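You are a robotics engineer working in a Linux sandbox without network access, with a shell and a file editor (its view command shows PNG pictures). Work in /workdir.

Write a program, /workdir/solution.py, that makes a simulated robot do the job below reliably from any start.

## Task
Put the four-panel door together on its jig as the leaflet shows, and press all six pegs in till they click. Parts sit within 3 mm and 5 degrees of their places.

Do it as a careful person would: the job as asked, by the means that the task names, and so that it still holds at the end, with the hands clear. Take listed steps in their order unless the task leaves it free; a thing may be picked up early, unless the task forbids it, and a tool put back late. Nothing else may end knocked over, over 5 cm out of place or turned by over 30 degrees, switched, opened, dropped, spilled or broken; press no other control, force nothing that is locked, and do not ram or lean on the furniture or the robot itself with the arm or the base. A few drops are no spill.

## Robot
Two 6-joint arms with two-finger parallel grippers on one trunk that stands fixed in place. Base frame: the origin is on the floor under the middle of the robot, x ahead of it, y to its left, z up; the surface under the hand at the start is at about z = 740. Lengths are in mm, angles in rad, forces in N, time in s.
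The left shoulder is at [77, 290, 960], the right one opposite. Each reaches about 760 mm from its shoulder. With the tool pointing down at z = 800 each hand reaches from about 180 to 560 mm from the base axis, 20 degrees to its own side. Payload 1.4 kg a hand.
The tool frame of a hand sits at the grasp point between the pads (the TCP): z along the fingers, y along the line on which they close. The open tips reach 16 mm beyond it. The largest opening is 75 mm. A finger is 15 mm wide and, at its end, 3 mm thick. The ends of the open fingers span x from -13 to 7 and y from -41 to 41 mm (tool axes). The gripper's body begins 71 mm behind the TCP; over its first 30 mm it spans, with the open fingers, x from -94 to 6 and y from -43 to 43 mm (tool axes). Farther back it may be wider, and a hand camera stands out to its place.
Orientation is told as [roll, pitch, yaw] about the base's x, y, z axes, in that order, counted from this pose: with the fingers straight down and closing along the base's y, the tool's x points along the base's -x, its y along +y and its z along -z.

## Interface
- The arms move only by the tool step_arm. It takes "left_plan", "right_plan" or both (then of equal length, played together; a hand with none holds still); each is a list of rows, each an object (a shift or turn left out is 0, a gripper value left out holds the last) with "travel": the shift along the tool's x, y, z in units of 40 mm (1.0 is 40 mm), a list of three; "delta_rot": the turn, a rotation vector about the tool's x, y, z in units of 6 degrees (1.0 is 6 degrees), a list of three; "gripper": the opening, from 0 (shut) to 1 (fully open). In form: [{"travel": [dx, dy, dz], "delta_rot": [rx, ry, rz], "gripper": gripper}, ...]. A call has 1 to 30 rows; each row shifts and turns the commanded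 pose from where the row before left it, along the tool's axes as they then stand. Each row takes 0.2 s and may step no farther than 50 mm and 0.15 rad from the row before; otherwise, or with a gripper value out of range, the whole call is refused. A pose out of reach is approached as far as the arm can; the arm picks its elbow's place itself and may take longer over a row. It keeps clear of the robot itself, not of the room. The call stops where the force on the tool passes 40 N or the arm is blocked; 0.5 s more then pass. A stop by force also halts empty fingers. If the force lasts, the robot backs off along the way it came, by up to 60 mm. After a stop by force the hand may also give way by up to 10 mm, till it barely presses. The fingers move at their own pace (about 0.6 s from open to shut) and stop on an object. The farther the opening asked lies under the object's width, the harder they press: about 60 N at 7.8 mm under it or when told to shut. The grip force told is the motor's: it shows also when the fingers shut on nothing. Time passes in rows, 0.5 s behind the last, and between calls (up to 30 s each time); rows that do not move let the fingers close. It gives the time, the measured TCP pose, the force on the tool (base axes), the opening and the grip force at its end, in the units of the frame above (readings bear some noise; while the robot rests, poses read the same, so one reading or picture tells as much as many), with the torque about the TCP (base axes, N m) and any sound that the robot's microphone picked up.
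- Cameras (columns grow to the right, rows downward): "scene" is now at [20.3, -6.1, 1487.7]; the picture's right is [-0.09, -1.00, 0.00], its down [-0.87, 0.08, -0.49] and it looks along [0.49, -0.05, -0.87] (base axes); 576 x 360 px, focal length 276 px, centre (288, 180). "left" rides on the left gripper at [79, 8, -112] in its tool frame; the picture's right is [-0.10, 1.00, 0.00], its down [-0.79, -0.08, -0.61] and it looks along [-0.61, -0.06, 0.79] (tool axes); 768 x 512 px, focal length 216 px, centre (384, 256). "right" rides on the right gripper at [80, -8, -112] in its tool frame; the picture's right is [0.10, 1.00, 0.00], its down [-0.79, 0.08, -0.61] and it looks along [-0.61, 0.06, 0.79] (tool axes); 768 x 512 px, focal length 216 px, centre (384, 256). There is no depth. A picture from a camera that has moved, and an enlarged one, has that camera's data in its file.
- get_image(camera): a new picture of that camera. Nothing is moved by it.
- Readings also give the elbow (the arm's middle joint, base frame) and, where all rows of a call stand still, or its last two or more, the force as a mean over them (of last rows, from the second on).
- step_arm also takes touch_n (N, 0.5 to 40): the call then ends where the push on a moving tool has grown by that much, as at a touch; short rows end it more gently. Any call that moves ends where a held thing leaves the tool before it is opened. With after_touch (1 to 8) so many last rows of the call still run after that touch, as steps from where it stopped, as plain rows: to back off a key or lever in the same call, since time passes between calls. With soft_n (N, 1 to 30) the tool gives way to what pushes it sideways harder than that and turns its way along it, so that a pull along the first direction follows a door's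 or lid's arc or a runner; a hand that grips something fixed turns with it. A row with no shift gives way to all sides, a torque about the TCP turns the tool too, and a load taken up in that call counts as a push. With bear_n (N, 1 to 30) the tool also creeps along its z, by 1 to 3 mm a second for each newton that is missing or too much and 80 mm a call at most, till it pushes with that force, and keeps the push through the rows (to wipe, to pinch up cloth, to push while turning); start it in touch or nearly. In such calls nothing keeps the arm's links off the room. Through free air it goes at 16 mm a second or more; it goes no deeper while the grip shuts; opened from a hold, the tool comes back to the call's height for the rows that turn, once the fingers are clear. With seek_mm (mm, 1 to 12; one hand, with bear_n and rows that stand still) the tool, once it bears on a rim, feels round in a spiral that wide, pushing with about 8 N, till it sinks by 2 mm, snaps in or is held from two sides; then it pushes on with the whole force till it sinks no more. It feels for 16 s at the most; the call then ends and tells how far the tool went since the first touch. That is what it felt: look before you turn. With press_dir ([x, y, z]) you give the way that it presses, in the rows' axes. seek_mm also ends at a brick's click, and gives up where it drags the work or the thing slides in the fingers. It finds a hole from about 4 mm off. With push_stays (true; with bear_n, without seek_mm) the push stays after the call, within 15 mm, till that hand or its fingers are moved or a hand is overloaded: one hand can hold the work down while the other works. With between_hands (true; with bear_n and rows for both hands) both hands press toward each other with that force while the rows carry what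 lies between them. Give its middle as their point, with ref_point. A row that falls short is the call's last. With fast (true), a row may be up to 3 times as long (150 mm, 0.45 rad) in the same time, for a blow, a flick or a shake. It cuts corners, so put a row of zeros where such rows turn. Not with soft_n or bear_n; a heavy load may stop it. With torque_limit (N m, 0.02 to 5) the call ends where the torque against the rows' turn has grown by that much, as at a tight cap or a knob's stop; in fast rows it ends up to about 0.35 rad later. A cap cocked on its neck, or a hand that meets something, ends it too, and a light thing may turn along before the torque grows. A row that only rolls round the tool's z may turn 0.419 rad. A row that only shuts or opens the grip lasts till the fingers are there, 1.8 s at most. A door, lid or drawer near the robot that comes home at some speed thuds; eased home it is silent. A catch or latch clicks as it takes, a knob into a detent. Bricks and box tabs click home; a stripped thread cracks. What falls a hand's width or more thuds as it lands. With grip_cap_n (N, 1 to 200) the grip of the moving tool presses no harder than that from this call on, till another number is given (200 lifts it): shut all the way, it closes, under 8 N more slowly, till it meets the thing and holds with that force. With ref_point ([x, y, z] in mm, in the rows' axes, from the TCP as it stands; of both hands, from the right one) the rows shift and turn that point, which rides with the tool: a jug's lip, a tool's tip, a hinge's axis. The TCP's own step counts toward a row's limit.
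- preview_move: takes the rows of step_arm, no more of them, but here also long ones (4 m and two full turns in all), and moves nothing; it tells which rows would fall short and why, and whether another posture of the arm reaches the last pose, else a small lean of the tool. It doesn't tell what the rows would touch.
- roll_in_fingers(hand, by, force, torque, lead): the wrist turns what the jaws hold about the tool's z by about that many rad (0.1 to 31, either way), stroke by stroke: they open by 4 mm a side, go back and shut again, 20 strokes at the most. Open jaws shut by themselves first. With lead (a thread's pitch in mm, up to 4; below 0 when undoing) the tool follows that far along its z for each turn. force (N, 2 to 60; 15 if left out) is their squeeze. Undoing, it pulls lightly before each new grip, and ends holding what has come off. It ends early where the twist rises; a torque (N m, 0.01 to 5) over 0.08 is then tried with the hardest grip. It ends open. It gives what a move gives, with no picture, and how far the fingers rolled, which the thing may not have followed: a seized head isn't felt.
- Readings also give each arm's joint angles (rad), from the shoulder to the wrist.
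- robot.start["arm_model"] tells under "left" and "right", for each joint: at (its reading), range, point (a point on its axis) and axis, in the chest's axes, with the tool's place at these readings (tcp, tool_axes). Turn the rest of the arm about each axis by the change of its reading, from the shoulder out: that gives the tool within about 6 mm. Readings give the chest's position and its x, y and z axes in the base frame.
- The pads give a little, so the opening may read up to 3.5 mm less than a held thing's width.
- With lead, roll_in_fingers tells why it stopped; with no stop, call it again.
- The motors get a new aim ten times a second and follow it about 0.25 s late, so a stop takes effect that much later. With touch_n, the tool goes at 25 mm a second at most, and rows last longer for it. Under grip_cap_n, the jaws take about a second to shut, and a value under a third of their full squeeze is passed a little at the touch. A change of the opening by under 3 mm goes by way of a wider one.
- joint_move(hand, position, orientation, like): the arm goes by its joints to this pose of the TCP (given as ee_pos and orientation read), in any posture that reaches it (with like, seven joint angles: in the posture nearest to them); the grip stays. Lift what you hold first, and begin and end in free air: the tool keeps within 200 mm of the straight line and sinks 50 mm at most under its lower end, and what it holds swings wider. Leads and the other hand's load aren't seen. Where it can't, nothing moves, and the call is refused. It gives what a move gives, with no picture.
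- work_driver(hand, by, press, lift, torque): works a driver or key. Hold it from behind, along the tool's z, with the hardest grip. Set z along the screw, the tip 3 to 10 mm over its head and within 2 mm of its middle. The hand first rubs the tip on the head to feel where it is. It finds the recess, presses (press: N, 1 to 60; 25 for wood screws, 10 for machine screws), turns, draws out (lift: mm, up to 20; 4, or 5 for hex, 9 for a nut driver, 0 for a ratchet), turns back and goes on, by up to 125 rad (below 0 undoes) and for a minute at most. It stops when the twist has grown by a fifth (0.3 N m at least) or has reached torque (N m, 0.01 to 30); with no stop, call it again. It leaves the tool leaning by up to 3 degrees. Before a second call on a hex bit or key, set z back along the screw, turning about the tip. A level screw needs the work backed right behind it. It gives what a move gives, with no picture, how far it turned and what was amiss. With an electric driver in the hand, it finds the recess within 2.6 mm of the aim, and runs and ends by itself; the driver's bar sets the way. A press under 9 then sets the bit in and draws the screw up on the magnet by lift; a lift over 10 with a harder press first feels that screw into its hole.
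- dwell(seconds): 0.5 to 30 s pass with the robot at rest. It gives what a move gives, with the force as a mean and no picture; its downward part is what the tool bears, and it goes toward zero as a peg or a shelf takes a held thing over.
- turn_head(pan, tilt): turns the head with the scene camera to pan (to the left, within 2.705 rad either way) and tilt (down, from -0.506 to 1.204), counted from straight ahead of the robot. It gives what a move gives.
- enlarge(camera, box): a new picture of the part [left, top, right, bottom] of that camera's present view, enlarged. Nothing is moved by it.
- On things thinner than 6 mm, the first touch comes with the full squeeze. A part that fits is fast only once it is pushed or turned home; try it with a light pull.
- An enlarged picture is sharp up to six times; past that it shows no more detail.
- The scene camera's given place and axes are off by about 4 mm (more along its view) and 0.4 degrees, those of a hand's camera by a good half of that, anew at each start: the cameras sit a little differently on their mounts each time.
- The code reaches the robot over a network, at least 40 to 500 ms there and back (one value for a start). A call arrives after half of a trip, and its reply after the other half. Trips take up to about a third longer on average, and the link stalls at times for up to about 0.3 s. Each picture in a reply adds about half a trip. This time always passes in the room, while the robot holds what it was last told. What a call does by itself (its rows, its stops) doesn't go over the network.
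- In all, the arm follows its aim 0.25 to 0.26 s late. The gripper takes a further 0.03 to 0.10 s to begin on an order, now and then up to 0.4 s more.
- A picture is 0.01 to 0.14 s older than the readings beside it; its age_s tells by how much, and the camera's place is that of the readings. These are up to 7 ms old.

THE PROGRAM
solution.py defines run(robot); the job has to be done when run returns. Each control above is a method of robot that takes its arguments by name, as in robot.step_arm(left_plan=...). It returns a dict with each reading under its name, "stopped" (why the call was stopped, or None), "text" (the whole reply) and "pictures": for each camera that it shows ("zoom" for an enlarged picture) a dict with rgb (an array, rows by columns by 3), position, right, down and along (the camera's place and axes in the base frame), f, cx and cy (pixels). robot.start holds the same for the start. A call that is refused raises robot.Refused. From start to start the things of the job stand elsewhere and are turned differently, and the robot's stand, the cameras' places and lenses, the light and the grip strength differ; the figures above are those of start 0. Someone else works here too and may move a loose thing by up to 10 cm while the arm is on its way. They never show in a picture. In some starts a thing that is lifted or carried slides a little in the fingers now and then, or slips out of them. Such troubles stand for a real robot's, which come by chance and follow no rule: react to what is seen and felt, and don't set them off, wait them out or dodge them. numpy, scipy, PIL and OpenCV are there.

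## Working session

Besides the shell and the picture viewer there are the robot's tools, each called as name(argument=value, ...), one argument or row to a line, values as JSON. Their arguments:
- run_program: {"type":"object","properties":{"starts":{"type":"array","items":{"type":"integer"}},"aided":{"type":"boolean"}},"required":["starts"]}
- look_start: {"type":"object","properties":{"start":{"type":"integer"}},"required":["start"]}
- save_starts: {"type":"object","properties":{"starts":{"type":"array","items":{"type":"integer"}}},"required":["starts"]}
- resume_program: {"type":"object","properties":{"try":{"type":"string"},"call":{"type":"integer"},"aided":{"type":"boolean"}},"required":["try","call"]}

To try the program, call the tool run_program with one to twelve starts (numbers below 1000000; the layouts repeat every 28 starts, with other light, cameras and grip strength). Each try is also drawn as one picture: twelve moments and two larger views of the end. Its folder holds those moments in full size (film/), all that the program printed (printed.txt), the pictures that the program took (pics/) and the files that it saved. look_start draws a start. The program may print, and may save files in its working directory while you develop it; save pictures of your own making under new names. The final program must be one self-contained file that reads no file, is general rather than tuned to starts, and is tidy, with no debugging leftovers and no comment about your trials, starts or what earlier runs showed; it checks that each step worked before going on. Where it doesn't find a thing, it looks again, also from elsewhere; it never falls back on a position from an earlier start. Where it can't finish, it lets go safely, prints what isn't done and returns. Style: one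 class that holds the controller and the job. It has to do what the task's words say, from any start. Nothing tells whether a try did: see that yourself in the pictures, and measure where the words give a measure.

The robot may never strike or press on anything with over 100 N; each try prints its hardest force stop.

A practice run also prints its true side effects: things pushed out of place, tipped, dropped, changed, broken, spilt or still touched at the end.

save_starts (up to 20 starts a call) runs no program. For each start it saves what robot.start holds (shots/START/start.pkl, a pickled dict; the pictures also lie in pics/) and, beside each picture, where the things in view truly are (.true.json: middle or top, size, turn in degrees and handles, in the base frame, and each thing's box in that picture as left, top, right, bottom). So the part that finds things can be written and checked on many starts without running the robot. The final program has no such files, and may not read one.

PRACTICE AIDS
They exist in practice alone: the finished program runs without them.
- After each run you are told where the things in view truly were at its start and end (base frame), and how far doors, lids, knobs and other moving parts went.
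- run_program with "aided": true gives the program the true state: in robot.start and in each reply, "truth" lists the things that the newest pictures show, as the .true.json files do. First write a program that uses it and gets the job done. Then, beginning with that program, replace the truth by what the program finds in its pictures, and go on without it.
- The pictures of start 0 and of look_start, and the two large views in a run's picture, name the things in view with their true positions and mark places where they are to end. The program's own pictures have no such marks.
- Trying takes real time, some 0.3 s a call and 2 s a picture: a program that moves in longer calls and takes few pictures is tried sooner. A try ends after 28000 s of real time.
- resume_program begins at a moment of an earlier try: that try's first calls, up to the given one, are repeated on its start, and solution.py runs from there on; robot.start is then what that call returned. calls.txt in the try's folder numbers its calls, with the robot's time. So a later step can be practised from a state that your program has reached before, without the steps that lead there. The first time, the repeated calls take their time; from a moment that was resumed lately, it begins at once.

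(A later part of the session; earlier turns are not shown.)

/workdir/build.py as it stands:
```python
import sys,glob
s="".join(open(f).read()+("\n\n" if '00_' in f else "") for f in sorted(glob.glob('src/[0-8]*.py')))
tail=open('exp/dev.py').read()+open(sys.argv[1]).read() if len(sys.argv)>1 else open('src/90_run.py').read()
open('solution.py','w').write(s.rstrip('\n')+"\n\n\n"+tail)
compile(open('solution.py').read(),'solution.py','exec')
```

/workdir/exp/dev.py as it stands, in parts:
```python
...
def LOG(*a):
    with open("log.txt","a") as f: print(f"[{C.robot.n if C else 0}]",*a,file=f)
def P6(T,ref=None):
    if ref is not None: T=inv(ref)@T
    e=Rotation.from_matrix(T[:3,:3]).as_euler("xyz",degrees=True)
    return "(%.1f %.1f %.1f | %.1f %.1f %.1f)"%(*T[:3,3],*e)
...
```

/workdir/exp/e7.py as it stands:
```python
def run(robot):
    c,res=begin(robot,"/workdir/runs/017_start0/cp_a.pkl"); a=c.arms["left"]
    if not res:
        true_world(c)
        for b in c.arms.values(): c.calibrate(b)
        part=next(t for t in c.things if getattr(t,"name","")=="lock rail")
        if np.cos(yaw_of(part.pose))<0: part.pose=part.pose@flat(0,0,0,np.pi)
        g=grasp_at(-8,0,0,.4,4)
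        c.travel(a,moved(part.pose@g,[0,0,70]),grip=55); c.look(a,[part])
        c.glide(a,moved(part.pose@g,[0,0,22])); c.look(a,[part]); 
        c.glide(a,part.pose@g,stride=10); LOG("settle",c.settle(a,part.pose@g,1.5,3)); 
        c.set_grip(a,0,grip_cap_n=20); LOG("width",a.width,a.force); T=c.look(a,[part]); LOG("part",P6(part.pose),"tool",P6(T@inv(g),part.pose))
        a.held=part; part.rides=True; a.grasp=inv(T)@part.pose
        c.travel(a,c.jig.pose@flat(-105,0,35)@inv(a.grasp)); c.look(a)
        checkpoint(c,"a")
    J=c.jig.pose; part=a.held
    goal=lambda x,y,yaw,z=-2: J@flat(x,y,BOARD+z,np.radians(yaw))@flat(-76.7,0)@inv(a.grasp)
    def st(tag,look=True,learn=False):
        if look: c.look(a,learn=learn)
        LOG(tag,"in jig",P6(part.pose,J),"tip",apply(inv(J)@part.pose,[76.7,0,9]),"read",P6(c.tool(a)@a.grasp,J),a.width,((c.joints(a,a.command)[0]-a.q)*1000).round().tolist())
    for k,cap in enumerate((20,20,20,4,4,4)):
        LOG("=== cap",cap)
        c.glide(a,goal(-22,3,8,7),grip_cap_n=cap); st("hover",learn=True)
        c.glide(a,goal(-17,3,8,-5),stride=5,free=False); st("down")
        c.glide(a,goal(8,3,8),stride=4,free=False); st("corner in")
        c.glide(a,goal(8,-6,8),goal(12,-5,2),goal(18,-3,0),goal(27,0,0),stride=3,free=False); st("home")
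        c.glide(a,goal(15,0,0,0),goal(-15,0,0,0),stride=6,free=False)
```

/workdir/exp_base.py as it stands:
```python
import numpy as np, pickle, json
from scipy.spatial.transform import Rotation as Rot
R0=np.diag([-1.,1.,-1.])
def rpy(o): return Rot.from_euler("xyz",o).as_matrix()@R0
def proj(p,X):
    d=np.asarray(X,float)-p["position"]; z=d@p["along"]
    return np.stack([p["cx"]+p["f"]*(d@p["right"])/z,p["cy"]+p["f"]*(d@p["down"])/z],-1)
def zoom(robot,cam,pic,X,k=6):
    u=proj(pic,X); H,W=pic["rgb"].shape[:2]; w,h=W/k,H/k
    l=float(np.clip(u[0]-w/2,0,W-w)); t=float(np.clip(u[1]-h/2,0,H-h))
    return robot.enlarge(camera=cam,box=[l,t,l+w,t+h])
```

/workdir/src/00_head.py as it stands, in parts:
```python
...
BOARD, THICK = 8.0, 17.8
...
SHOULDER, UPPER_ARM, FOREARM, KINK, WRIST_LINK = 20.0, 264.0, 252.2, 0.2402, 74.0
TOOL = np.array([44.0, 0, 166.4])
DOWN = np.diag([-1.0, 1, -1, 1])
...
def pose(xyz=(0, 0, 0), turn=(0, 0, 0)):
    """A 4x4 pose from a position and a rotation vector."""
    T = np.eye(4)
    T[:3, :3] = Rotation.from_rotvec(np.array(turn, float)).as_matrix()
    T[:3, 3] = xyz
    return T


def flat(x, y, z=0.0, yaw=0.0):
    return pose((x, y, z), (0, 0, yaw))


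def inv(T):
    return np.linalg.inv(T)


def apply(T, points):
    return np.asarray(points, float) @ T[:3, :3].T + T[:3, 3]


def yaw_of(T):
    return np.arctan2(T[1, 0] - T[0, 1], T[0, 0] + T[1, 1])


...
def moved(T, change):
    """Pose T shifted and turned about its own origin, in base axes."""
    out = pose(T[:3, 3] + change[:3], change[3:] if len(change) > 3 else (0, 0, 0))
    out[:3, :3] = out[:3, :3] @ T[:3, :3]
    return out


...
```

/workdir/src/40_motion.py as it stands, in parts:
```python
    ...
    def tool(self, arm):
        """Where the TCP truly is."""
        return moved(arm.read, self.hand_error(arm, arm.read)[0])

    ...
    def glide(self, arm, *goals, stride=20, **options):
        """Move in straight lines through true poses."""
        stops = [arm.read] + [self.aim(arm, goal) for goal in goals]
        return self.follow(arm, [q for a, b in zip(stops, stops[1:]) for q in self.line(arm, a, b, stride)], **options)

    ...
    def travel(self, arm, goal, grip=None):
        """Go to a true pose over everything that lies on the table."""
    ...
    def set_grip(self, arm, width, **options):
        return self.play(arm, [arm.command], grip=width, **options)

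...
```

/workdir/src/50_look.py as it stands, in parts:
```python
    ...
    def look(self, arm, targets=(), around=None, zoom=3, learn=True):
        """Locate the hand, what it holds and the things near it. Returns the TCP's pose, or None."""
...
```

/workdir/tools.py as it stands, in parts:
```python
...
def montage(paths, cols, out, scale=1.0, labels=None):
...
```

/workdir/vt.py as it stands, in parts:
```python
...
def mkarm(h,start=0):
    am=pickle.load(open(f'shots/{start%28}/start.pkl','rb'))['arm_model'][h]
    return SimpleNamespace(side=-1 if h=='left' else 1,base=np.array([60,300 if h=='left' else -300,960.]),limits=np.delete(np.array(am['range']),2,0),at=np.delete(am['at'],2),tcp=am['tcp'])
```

```bash
cd /workdir && grep -v "look left ok" runs/017*/log.txt
```

```text
[4] eyes 1 [[ 1.3  1.9 -2.5]
 [ 1.3  1.9 -2.4]]
[9] eyes 1 [[ 2.8  2.4 -0.8]
 [ 2.9  2.4 -0.9]]
[18] settle 1.389011059367512
[19] width 33.5 [0.8 0.8 1.3]
[20] part (537.3 481.8 740.0 | 0.0 0.0 -54.3) tool (-0.6 0.1 -1.4 | 0.2 0.2 0.1)
[22] checkpoint a t=37
[22] === cap 20
[24] hover in jig (-99.2 -3.6 11.9 | 0.6 0.6 8.3) tip [-23.2   7.4  20.1] read (-99.2 -3.6 11.9 | 0.6 0.6 8.3) 33.6 [5.0, 13.0, -7.0, 2.0, 7.0, 6.0]
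[26] down in jig (-92.1 -9.1 8.8 | -0.1 -0.5 8.0) tip [-16.2   1.5  18.5] read (-91.8 -8.5 8.3 | -0.1 -0.6 8.0) 33.6 [-4.0, 24.0, -4.0, -18.0, 7.0, -7.0]
[28] corner in in jig (-68.1 -9.4 8.6 | -0.2 -0.2 7.9) tip [ 7.8  1.1 17.9] read (-68.3 -8.4 7.6 | -0.1 -0.2 7.9) 33.6 [-5.0, 23.0, -17.0, 14.0, -12.0, -8.0]
[30] home in jig (-55.7 -0.5 8.6 | 0.4 0.2 -0.0) tip [21.  -0.6 17.3] read (-56.1 -0.3 7.7 | 0.4 0.1 0.0) 33.6 [-9.0, 20.0, -6.0, -20.0, -5.0, -10.0]
[31] === cap 20
[33] hover in jig (-97.0 -7.3 15.4 | -0.1 0.3 8.2) tip [-21.1   3.6  24.1] read (-97.0 -7.3 15.4 | -0.1 0.3 8.2) 33.6 [4.0, -9.0, -7.0, 8.0, 7.0, 4.0]
[35] down in jig (-93.9 -9.3 8.6 | -0.0 -0.4 7.9) tip [-18.    1.3  18.1] read (-93.8 -8.2 7.3 | -0.0 -0.3 8.0) 33.6 [-4.0, 22.0, -1.0, -26.0, 12.0, -9.0]
[37] corner in in jig (-68.5 -9.5 8.6 | -0.0 -0.3 8.1) tip [ 7.4  1.3 17.9] read (-68.6 -8.6 7.3 | 0.0 -0.2 8.2) 33.6 [-7.0, 19.0, -10.0, 7.0, -16.0, -14.0]
[39] home in jig (-55.8 -0.3 8.7 | 0.5 0.0 -0.0) tip [20.9 -0.4 17.7] read (-56.2 -0.3 7.4 | 0.5 -0.1 0.1) 33.6 [-10.0, 21.0, -11.0, -14.0, -9.0, -13.0]
[40] === cap 20
[42] hover in jig (-97.7 -7.7 13.1 | -0.1 0.4 8.1) tip [-21.7   3.1  21.6] read (-97.7 -7.7 13.1 | -0.1 0.4 8.1) 33.6 [5.0, -17.0, -2.0, 8.0, 13.0, 6.0]
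[44] down in jig (-92.7 -10.1 9.1 | -0.4 -0.3 8.0) tip [-16.8   0.7  18.4] read (-92.7 -8.9 7.6 | -0.3 -0.1 8.0) 33.6 [-4.0, 23.0, -0.0, -20.0, 12.0, -10.0]
[46] corner in in jig (-67.4 -9.7 8.9 | -0.2 -0.0 7.9) tip [ 8.6  0.9 17.9] read (-68.0 -8.7 7.3 | -0.1 -0.1 8.0) 33.6 [-6.0, 18.0, -5.0, 7.0, -13.0, -11.0]
[48] home in jig (-55.9 0.0 8.6 | 0.4 0.2 -0.3) tip [20.8 -0.4 17.4] read (-56.4 0.4 7.0 | 0.5 0.1 -0.2) 33.6 [-9.0, 18.0, -3.0, -21.0, -6.0, -10.0]
[49] === cap 4
[51] hover in jig (-99.5 -7.3 15.4 | 0.2 0.2 8.0) tip [-23.5   3.4  24.1] read (-99.5 -7.3 15.4 | 0.2 0.2 8.0) 34.0 [4.0, -11.0, -4.0, 1.0, 11.0, 4.0]
[53] down in jig (-94.3 -8.9 8.6 | 0.0 -0.3 7.7) tip [-18.3   1.3  18. ] read (-94.4 -8.1 7.4 | 0.2 -0.2 7.7) 33.6 [-7.0, 24.0, -3.0, -24.0, 8.0, -7.0]
[55] corner in in jig (-68.2 -9.1 8.5 | -0.1 -0.1 7.9) tip [ 7.7  1.5 17.6] read (-68.9 -8.5 7.3 | 0.0 -0.2 8.0) 33.7 [-6.0, 19.0, -6.0, 2.0, -12.0, -12.0]
[57] home in jig (-55.7 -0.1 8.3 | 0.2 0.1 -0.1) tip [21.  -0.2 17.2] read (-56.2 0.1 7.1 | 0.2 0.0 -0.1) 33.9 [-7.0, 20.0, -8.0, -17.0, -2.0, -10.0]
[58] === cap 4
[60] hover in jig (-98.7 -6.5 13.3 | 0.4 0.2 7.8) tip [-22.7   3.8  22.1] read (-98.7 -6.5 13.3 | 0.4 0.2 7.8) 33.9 [5.0, -15.0, -2.0, 2.0, 10.0, 9.0]
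[62] down in jig (-93.3 -8.8 8.7 | -0.3 -0.3 7.6) tip [-17.3   1.3  18. ] read (-93.7 -7.9 7.3 | -0.2 -0.2 7.7) 34.1 [-3.0, 24.0, -3.0, -20.0, -4.0, -4.0]
[64] corner in in jig (-68.6 -8.8 8.6 | -0.3 -0.2 7.9) tip [ 7.4  1.8 17.9] read (-69.5 -7.7 7.0 | -0.2 -0.2 7.9) 33.8 [-5.0, 29.0, -26.0, 17.0, -9.0, -9.0]
[66] home in jig (-55.8 -0.3 8.5 | 0.3 -0.0 -0.1) tip [20.9 -0.5 17.5] read (-56.3 -0.4 6.9 | 0.3 -0.1 -0.0) 33.9 [-9.0, 20.0, -7.0, -17.0, -6.0, -14.0]
[67] === cap 4
[69] hover in jig (-98.2 -7.2 14.0 | 0.2 0.2 7.9) tip [-22.2   3.4  22.7] read (-98.2 -7.2 14.0 | 0.2 0.2 7.9) 33.7 [4.0, -15.0, -1.0, 1.0, 8.0, 6.0]
[71] down in jig (-93.6 -8.1 8.6 | 0.2 -0.3 7.8) tip [-17.6   2.2  17.9] read (-93.7 -7.3 7.3 | 0.2 -0.1 7.8) 33.7 [-4.0, 22.0, 3.0, -26.0, 8.0, -6.0]
[73] corner in in jig (-68.8 -8.4 8.6 | 0.0 -0.2 7.7) tip [ 7.2  1.8 17.8] read (-69.3 -7.9 7.3 | -0.0 -0.2 7.6) 33.7 [-5.0, 22.0, -10.0, 4.0, -8.0, -4.0]
[75] home in jig (-55.7 -0.4 8.5 | 0.2 -0.0 -0.1) tip [21.  -0.5 17.5] read (-55.8 -0.7 7.1 | 0.2 -0.2 0.0) 33.8 [-9.0, 22.0, -10.0, -13.0, -4.0, -13.0]
```

```bash
cd /workdir
python3 - <<'EOF'
s=open('exp/e7.py').read()
i=s.index("    for k,cap")
s=s[:i]+'''    c.glide(a,goal(-22,3,8,7)); st("hover",learn=True)
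    c.glide(a,goal(-17,3,8,-5),stride=5,free=False)
    c.glide(a,goal(8,3,8),stride=4,free=False)
    c.glide(a,goal(8,-6,8),goal(12,-5,2),goal(18,-3,0),goal(27,0,0),stride=3,free=False); st("home")
    for x,y,yaw,z in ((45,0,0,-12),(18,0,0,-2),(18,12,0,-2),(18,-12,0,-2),(18,0,0,-2),(18,0,7,-2),(18,0,-7,-2),(10,0,0,-2),(10,12,0,-2),(10,-12,0,-2),(18,0,0,8),(30,0,0,-4),(22,0,0,0)):
        c.glide(a,goal(x,y,yaw,z),stride=4,free=False); c.look(a,around=apply(J,[-30,0,18]),zoom=2,learn=False); st((x,y,yaw,z),False)
    c.set_grip(a,44); a.held=None; part.rides=False; T=inv(J)@part.pose; part.pose=J@flat(T[0,3],T[1,3],BOARD,yaw_of(T))
    c.glide(a,moved(c.tool(a),[0,0,30]),moved(c.tool(a),[-30,0,60])); c.look(a,[part],around=apply(J,[-50,0,18]),zoom=2.5); LOG("in jig",P6(part.pose,J))
    c.travel(a,J@pose((0,0,90),(0,0,0))@pose(turn=(0,-.45,0))@DOWN,grip=75); c.look(a,[part],around=apply(J,[-20,0,18]),zoom=5); LOG("in jig",P6(part.pose,J))
'''
open('exp/e8.py','w').write(s)
EOF
python3 build.py exp/e8.py
```

```text
(no output)
```

resume_program(
  try="017_start0",
  call=22,
)

```text
start 0: the program ran to its end; ended at 90 s after 52 calls; force stops 0; side effects: none; picture: runs/018_start0/film.png
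truly, at the start (base frame, mm): end rail middle [548.0, 275.0, 749.0], turned -92.0 degrees; lock rail middle [536.0, 481.0, 749.0], turned 36.0 degrees; end rail middle [492.0, 341.0, 749.0], turned -97.0 degrees; short muntin middle [692.0, -32.0, 749.0], turned 122.0 degrees; raised panel middle [233.0, -219.0, 749.0], turned 17.0 degrees; raised panel middle [598.0, -354.0, 749.0], turned -12.0 degrees; short muntin middle [457.0, -273.0, 749.0], turned -28.0 degrees; raised panel middle [303.0, -329.0, 749.0], turned 56.0 degrees; raised panel middle [614.0, -509.0, 749.0], turned 23.0 degrees; loose door stile middle [511.0, 199.0, 749.0], turned 180.0 degrees; walnut peg middle [406.0, -194.0, 761.0], turned -90.0 degrees; walnut peg middle [442.0, -194.0, 761.0], turned -90.0 degrees; walnut peg middle [478.0, -194.0, 761.0], turned -90.0 degrees; walnut peg middle [514.0, -194.0, 761.0], turned -90.0 degrees; door jig middle [497.0, 0.0, 756.0], turned -90.0 degrees
truly, at the end (base frame, mm): end rail middle [548.0, 275.0, 749.0], turned -92.0 degrees; lock rail middle [500.0, 0.0, 758.0], turned 90.0 degrees; end rail middle [492.0, 341.0, 749.0], turned -97.0 degrees; short muntin middle [692.0, -32.0, 749.0], turned 122.0 degrees; raised panel middle [233.0, -219.0, 749.0], turned 17.0 degrees; raised panel middle [598.0, -354.0, 749.0], turned -12.0 degrees; short muntin middle [457.0, -273.0, 749.0], turned -28.0 degrees; raised panel middle [303.0, -329.0, 749.0], turned 56.0 degrees; raised panel middle [614.0, -509.0, 749.0], turned 23.0 degrees; loose door stile middle [511.0, 199.0, 749.0], turned 180.0 degrees; walnut peg middle [406.0, -194.0, 761.0], turned -90.0 degrees; walnut peg middle [442.0, -194.0, 761.0], turned -90.0 degrees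; walnut peg middle [478.0, -194.0, 761.0], turned -90.0 degrees; walnut peg middle [514.0, -194.0, 761.0], turned -90.0 degrees; walnut peg middle [550.0, -194.0, 761.0], turned -90.0 degrees; walnut peg middle [586.0, -194.0, 761.0], turned -90.0 degrees
truly, parts that move: right pull-out support slides from 0 (shut) to 260 (open) mm: 0 at the start, 0 to 0 on the way, 0 at the end
```

```bash
cd /workdir && grep -v "look left ok" runs/018*/log.txt | sed 's/read (.*) //'; python3 -c "
from tools import *
f=sorted(glob.glob('runs/018_start0/pics/*zoom.png'))[-2:]
montage(f,2,'tmp/m.png')"
```

```text
[24] hover in jig (-99.1 -4.8 13.3 | 0.3 0.4 8.4) tip [-23.1   6.4  21.8] 33.7 [3.0, 14.0, -8.0, 6.0, 6.0, 2.0]
[28] home in jig (-55.7 -0.4 8.4 | 0.2 0.0 -0.1) tip [21.  -0.6 17.3] 33.7 [-9.0, 25.0, -16.0, -9.0, -4.0, -9.0]
[31] (45, 0, 0, -12) in jig (-56.0 -0.0 8.0 | 0.5 0.7 -0.5) tip [20.8 -0.8 16. ] 33.7 [-18.0, 46.0, -14.0, -88.0, 16.0, -23.0]
[34] (18, 0, 0, -2) in jig (-56.3 0.3 9.0 | -0.2 -0.6 0.1) tip [20.3  0.4 18.8] 33.7 [4.0, -13.0, 14.0, -21.0, -9.0, 7.0]
[37] (18, 12, 0, -2) in jig (-56.4 0.9 9.5 | -1.2 -0.7 -0.6) tip [20.2  0.4 19.4] 33.7 [-14.0, -13.0, 17.0, -2.0, -1.0, -13.0]
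[40] (18, -12, 0, -2) in jig (-55.9 -0.9 10.3 | 1.3 0.0 0.9) tip [20.8  0.2 19.2] 33.7 [14.0, 23.0, -5.0, -14.0, -5.0, 7.0]
[43] (18, 0, 0, -2) in jig (-55.6 -0.1 9.3 | 0.2 -0.9 0.1) tip [20.9 -0.  19.5] 33.7 [-4.0, -13.0, 16.0, -21.0, -17.0, -9.0]
[46] (18, 0, 7, -2) in jig (-57.0 -6.1 9.2 | 0.8 0.4 5.3) tip [19.4  0.8 17.7] 33.7 [5.0, 11.0, 12.0, -11.0, 4.0, 32.0]
[49] (18, 0, -7, -2) in jig (-56.9 5.8 8.5 | -0.4 -0.0 -5.0) tip [19.5 -0.9 17.6] 33.7 [-7.0, -16.0, 21.0, -25.0, -11.0, -39.0]
[52] (10, 0, 0, -2) in jig (-62.5 0.3 8.6 | -0.1 -0.0 0.0) tip [14.2  0.3 17.7] 33.7 [5.0, -9.0, 8.0, 11.0, 8.0, 7.0]
[55] (10, 12, 0, -2) in jig (-62.4 1.1 8.8 | -1.3 -0.0 -0.8) tip [14.3  0.2 17.8] 33.7 [-11.0, -19.0, 26.0, -1.0, 2.0, -7.0]
[58] (10, -12, 0, -2) in jig (-62.2 -1.4 8.9 | 1.2 0.1 1.0) tip [14.6 -0.3 17.7] 33.7 [15.0, 19.0, -5.0, -6.0, -7.0, 6.0]
[61] (18, 0, 0, 8) in jig (-60.9 0.5 9.6 | 0.7 0.8 -0.0) tip [16.   0.3 17.5] 33.7 [-6.0, -28.0, 11.0, -19.0, -13.0, -11.0]
[64] (30, 0, 0, -4) in jig (-55.7 0.0 9.3 | 0.5 0.0 -0.1) tip [21.  -0.2 18.3] 33.8 [-12.0, 29.0, -17.0, -19.0, -7.0, -16.0]
[67] (22, 0, 0, 0) in jig (-55.7 0.1 9.7 | 0.5 -0.3 -0.1) tip [21.  -0.1 19. ] 33.6 [-7.0, 11.0, 4.0, -25.0, -13.0, -9.0]
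[71] in jig (-55.8 -0.2 8.0 | 0.0 0.0 -0.1)
[74] in jig (-56.6 0.2 8.0 | 0.0 0.0 0.2)
```

View /workdir/tmp/m.png

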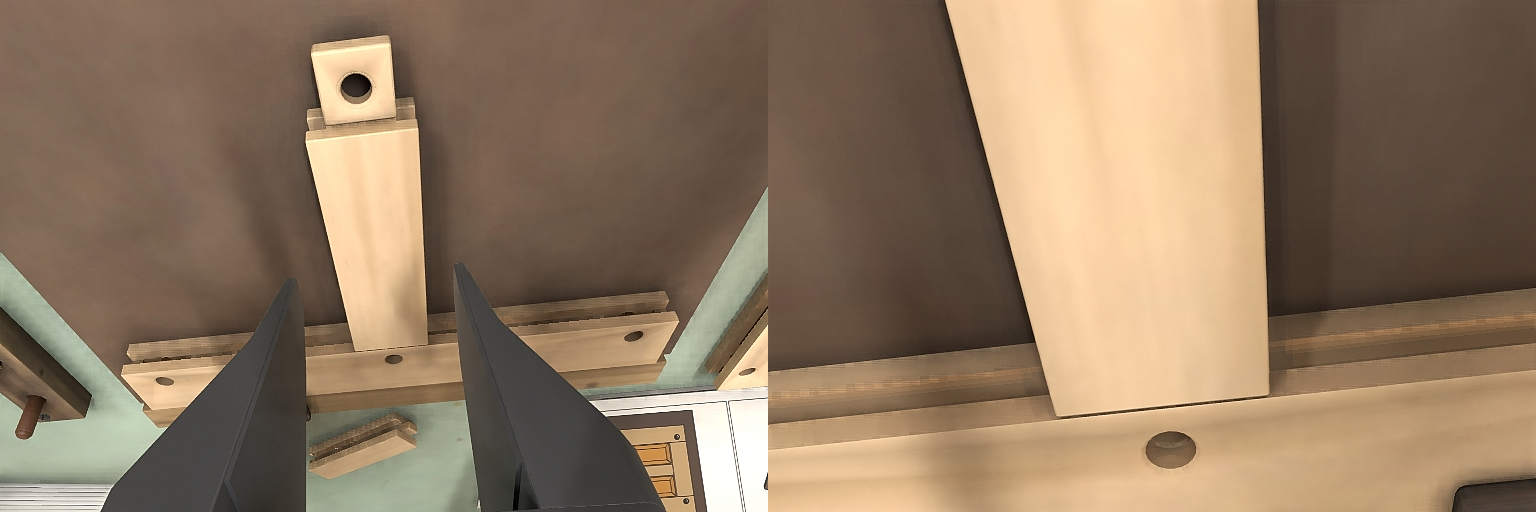

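```bash
cd /workdir
cat > src/30_kin.py <<'EOF'

    # ---------------------------------------------------------------- arm geometry

    @staticmethod
    def forward(arm, q):
        """TCP pose at joint angles q."""
        s = arm.side
        steps = (pose(arm.base, (0, 0, s * q[0])), pose((SHOULDER, 0, 0), (0, q[1], 0)),
                 pose((0, 0, UPPER_ARM), (0, q[2] - KINK, 0)), pose((0, 0, FOREARM), (0, q[3] + KINK, 0)),
                 pose((0, 0, WRIST_LINK), (s * (q[4] - np.pi / 2), 0, 0)), pose(turn=(0, 0, s * q[5])), pose(TOOL))
        return np.linalg.multi_dot(steps)

    @staticmethod
    def joints(arm, T):
        """Joint angles for TCP poses, and how far (rad) they stay from the arm's limits."""
        s = arm.side
        wrist = T[..., :3, 3] - T[..., :3, :3] @ TOOL - arm.base
        azimuth = np.arctan2(wrist[..., 1], wrist[..., 0])
        c, n = np.cos(azimuth)[..., None], np.sin(azimuth)[..., None]
        ahead, aside, above = c * T[..., 0, :3] + n * T[..., 1, :3], c * T[..., 1, :3] - n * T[..., 0, :3], T[..., 2, :3]
        lean = np.arctan2(ahead[..., 2], above[..., 2]) % (2 * np.pi)
        across = np.cos(lean)[..., None] * ahead - np.sin(lean)[..., None] * above
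        out = np.hypot(wrist[..., 0], wrist[..., 1]) - SHOULDER - WRIST_LINK * np.sin(lean)
        up = wrist[..., 2] - WRIST_LINK * np.cos(lean)
        span = np.hypot(out, up)
        bend = np.arccos(np.clip((span ** 2 - UPPER_ARM ** 2 - FOREARM ** 2) / (2 * UPPER_ARM * FOREARM), -1, 1))
        lift = np.arctan2(out, up) - np.arctan2(FOREARM * np.sin(bend), UPPER_ARM + FOREARM * np.cos(bend))
        q = np.stack([s * azimuth, lift, bend + KINK, lean - lift - bend - KINK,
                      np.arccos(np.clip(s * aside[..., 2], -1, 1)), s * np.arctan2(-across[..., 1], across[..., 0])], -1)
        room = np.minimum(q - arm.limits[:, 0], arm.limits[:, 1] - q).min(-1)
        return q, np.minimum(room, (UPPER_ARM + FOREARM - span) / 150)
EOF
python3 - <<'EOF'
from vt import *
np.set_printoptions(precision=2,suppress=True,linewidth=200)
a=mkarm('left'); print(a.limits.T)
for x in (540,550,560,570): print(V.joints(a,pose((x,55,812),(0,-.3,0))@DOWN))
EOF
python3 -c "
from tools import *
im=cv2.imread('runs/011_start0/film.png'); print(im.shape)"
```

```text
[[-2.58 -1.54  0.03 -1.54  0.03 -2.06]
 [ 3.02  2.06  3.05  1.54  3.11  2.06]]
(array([0.48, 1.15, 0.71, 1.01, 1.71, 0.46]), np.float64(0.09403187553004878))
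(array([0.47, 1.24, 0.53, 1.1 , 1.7 , 0.45]), np.float64(0.036316933870234984))
(array([0.46, 1.39, 0.24, 1.24, 1.7 , 0.44]), np.float64(-0.021708942703895295))
(array([0.45, 1.39, 0.24, 1.24, 1.7 , 0.44]), np.float64(-0.08003087302198007))
(1000, 1280, 3)
```

View /workdir/runs/018_start0/film.png

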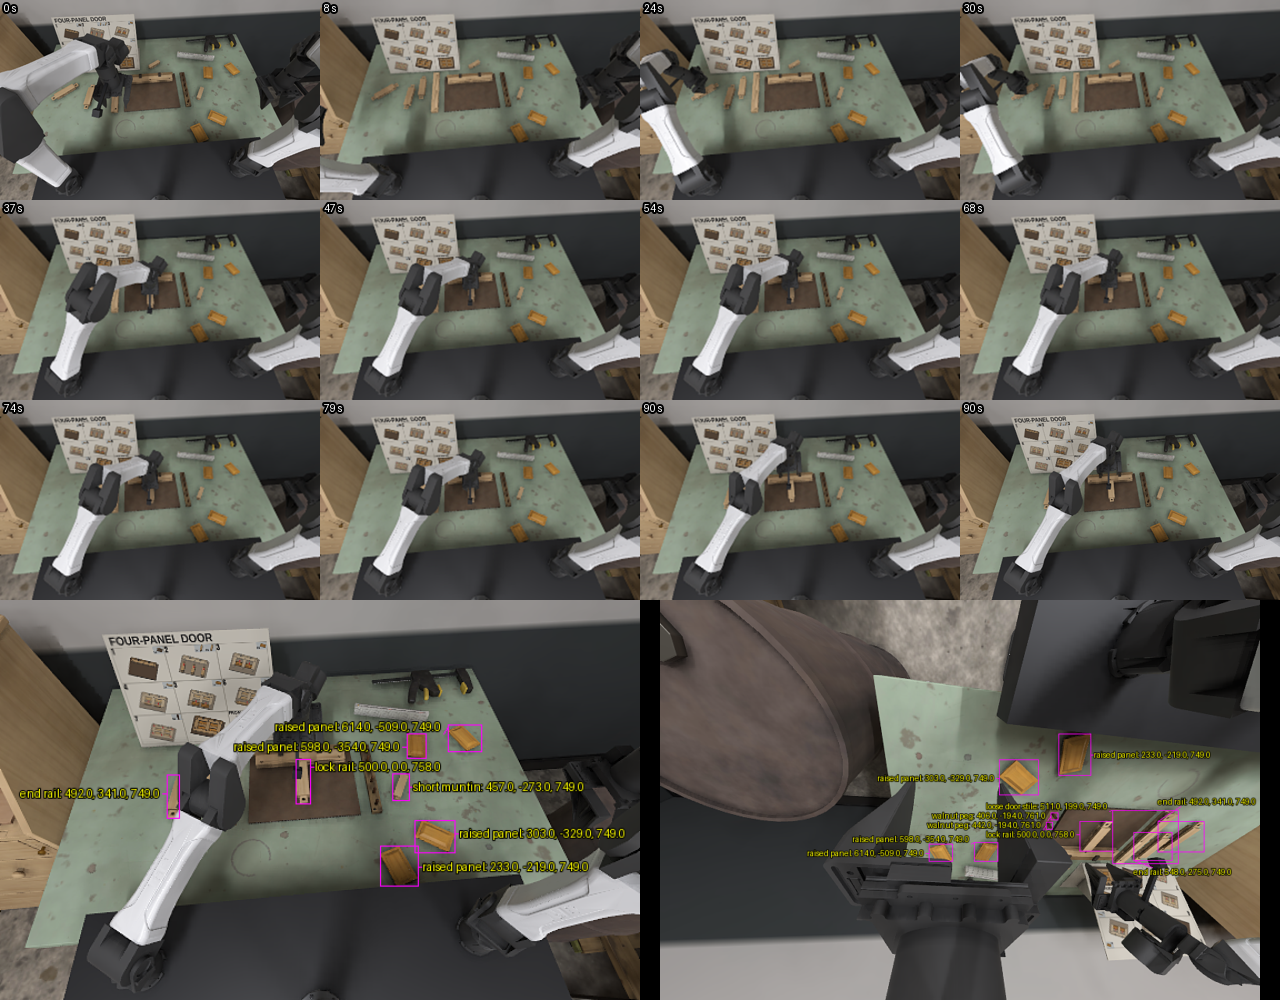

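```bash
cd /workdir && ls -la . src exp && wc -l src/* exp/*
```

```text
.:
total 144
drwxr-xr-x  9 agent agent  4096 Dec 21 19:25 .
drwxr-xr-x 22 root  root   4096 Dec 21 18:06 ..
-rw-r--r--  1 agent agent   343 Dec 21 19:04 build.py
drwxr-xr-x  2 agent agent  4096 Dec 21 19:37 exp
-rw-r--r--  1 agent agent   542 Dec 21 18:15 exp_base.py
drwxr-xr-x  2 agent agent  4096 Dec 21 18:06 pics
-rw-r--r--  1 agent agent   905 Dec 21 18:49 plot.py
drwxr-xr-x 25 agent agent  4096 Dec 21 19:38 runs
drwxr-xr-x 30 agent agent  4096 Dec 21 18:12 shots
-rw-r--r--  1 agent agent 43837 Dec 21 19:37 solution.py
drwxr-xr-x  2 agent agent  4096 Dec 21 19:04 src
drwxr-xr-x  3 agent agent  4096 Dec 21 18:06 start0
-rw-r--r--  1 agent agent   957 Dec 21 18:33 t1.py
-rw-r--r--  1 agent agent  4664 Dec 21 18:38 t2.py
-rw-r--r--  1 agent agent   773 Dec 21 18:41 t3.py
-rw-r--r--  1 agent agent   937 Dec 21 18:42 t4.py
-rw-r--r--  1 agent agent   557 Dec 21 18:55 t5.py
-rw-r--r--  1 agent agent  1731 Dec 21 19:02 t6.py
-rw-r--r--  1 agent agent   831 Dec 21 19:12 t7.py
-rw-r--r--  1 agent agent   376 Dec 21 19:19 t8.py
-rw-r--r--  1 agent agent   722 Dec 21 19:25 t9.py
drwxr-xr-x  2 agent agent  4096 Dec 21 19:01 tmp
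-rw-r--r--  1 agent agent  2314 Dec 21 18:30 tools.py
-rw-r--r--  1 agent agent  2563 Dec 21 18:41 vt.py

exp:
total 44
drwxr-xr-x 2 agent agent 4096 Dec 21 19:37 .
drwxr-xr-x 9 agent agent 4096 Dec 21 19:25 ..
-rw-r--r-- 1 agent agent 3731 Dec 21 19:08 dev.py
-rw-r--r-- 1 agent agent 1081 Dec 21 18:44 e1.py
-rw-r--r-- 1 agent agent 2406 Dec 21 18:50 e2.py
-rw-r--r-- 1 agent agent 1907 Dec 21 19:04 e3.py
-rw-r--r-- 1 agent agent 1164 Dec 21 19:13 e4.py
-rw-r--r-- 1 agent agent  405 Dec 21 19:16 e5.py
-rw-r--r-- 1 agent agent 2257 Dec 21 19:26 e6.py
-rw-r--r-- 1 agent agent 1736 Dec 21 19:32 e7.py
-rw-r--r-- 1 agent agent 2288 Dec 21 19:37 e8.py

src:
total 56
drwxr-xr-x 2 agent agent  4096 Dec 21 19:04 .
drwxr-xr-x 9 agent agent  4096 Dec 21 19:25 ..
-rw-r--r-- 1 agent agent  6554 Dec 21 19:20 00_head.py
-rw-r--r-- 1 agent agent  1620 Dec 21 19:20 10_init.py
-rw-r--r-- 1 agent agent 15275 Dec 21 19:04 20_vision.py
-rw-r--r-- 1 agent agent  1926 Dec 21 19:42 30_kin.py
-rw-r--r-- 1 agent agent  6430 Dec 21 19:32 40_motion.py
-rw-r--r-- 1 agent agent  6165 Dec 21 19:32 50_look.py
  156 src/00_head.py
   33 src/10_init.py
  254 src/20_vision.py
   31 src/30_kin.py
  120 src/40_motion.py
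  110 src/50_look.py
   67 exp/dev.py
   22 exp/e1.py
   43 exp/e2.py
   26 exp/e3.py
   21 exp/e4.py
    7 exp/e5.py
   36 exp/e6.py
   27 exp/e7.py
   29 exp/e8.py
  982 total
```

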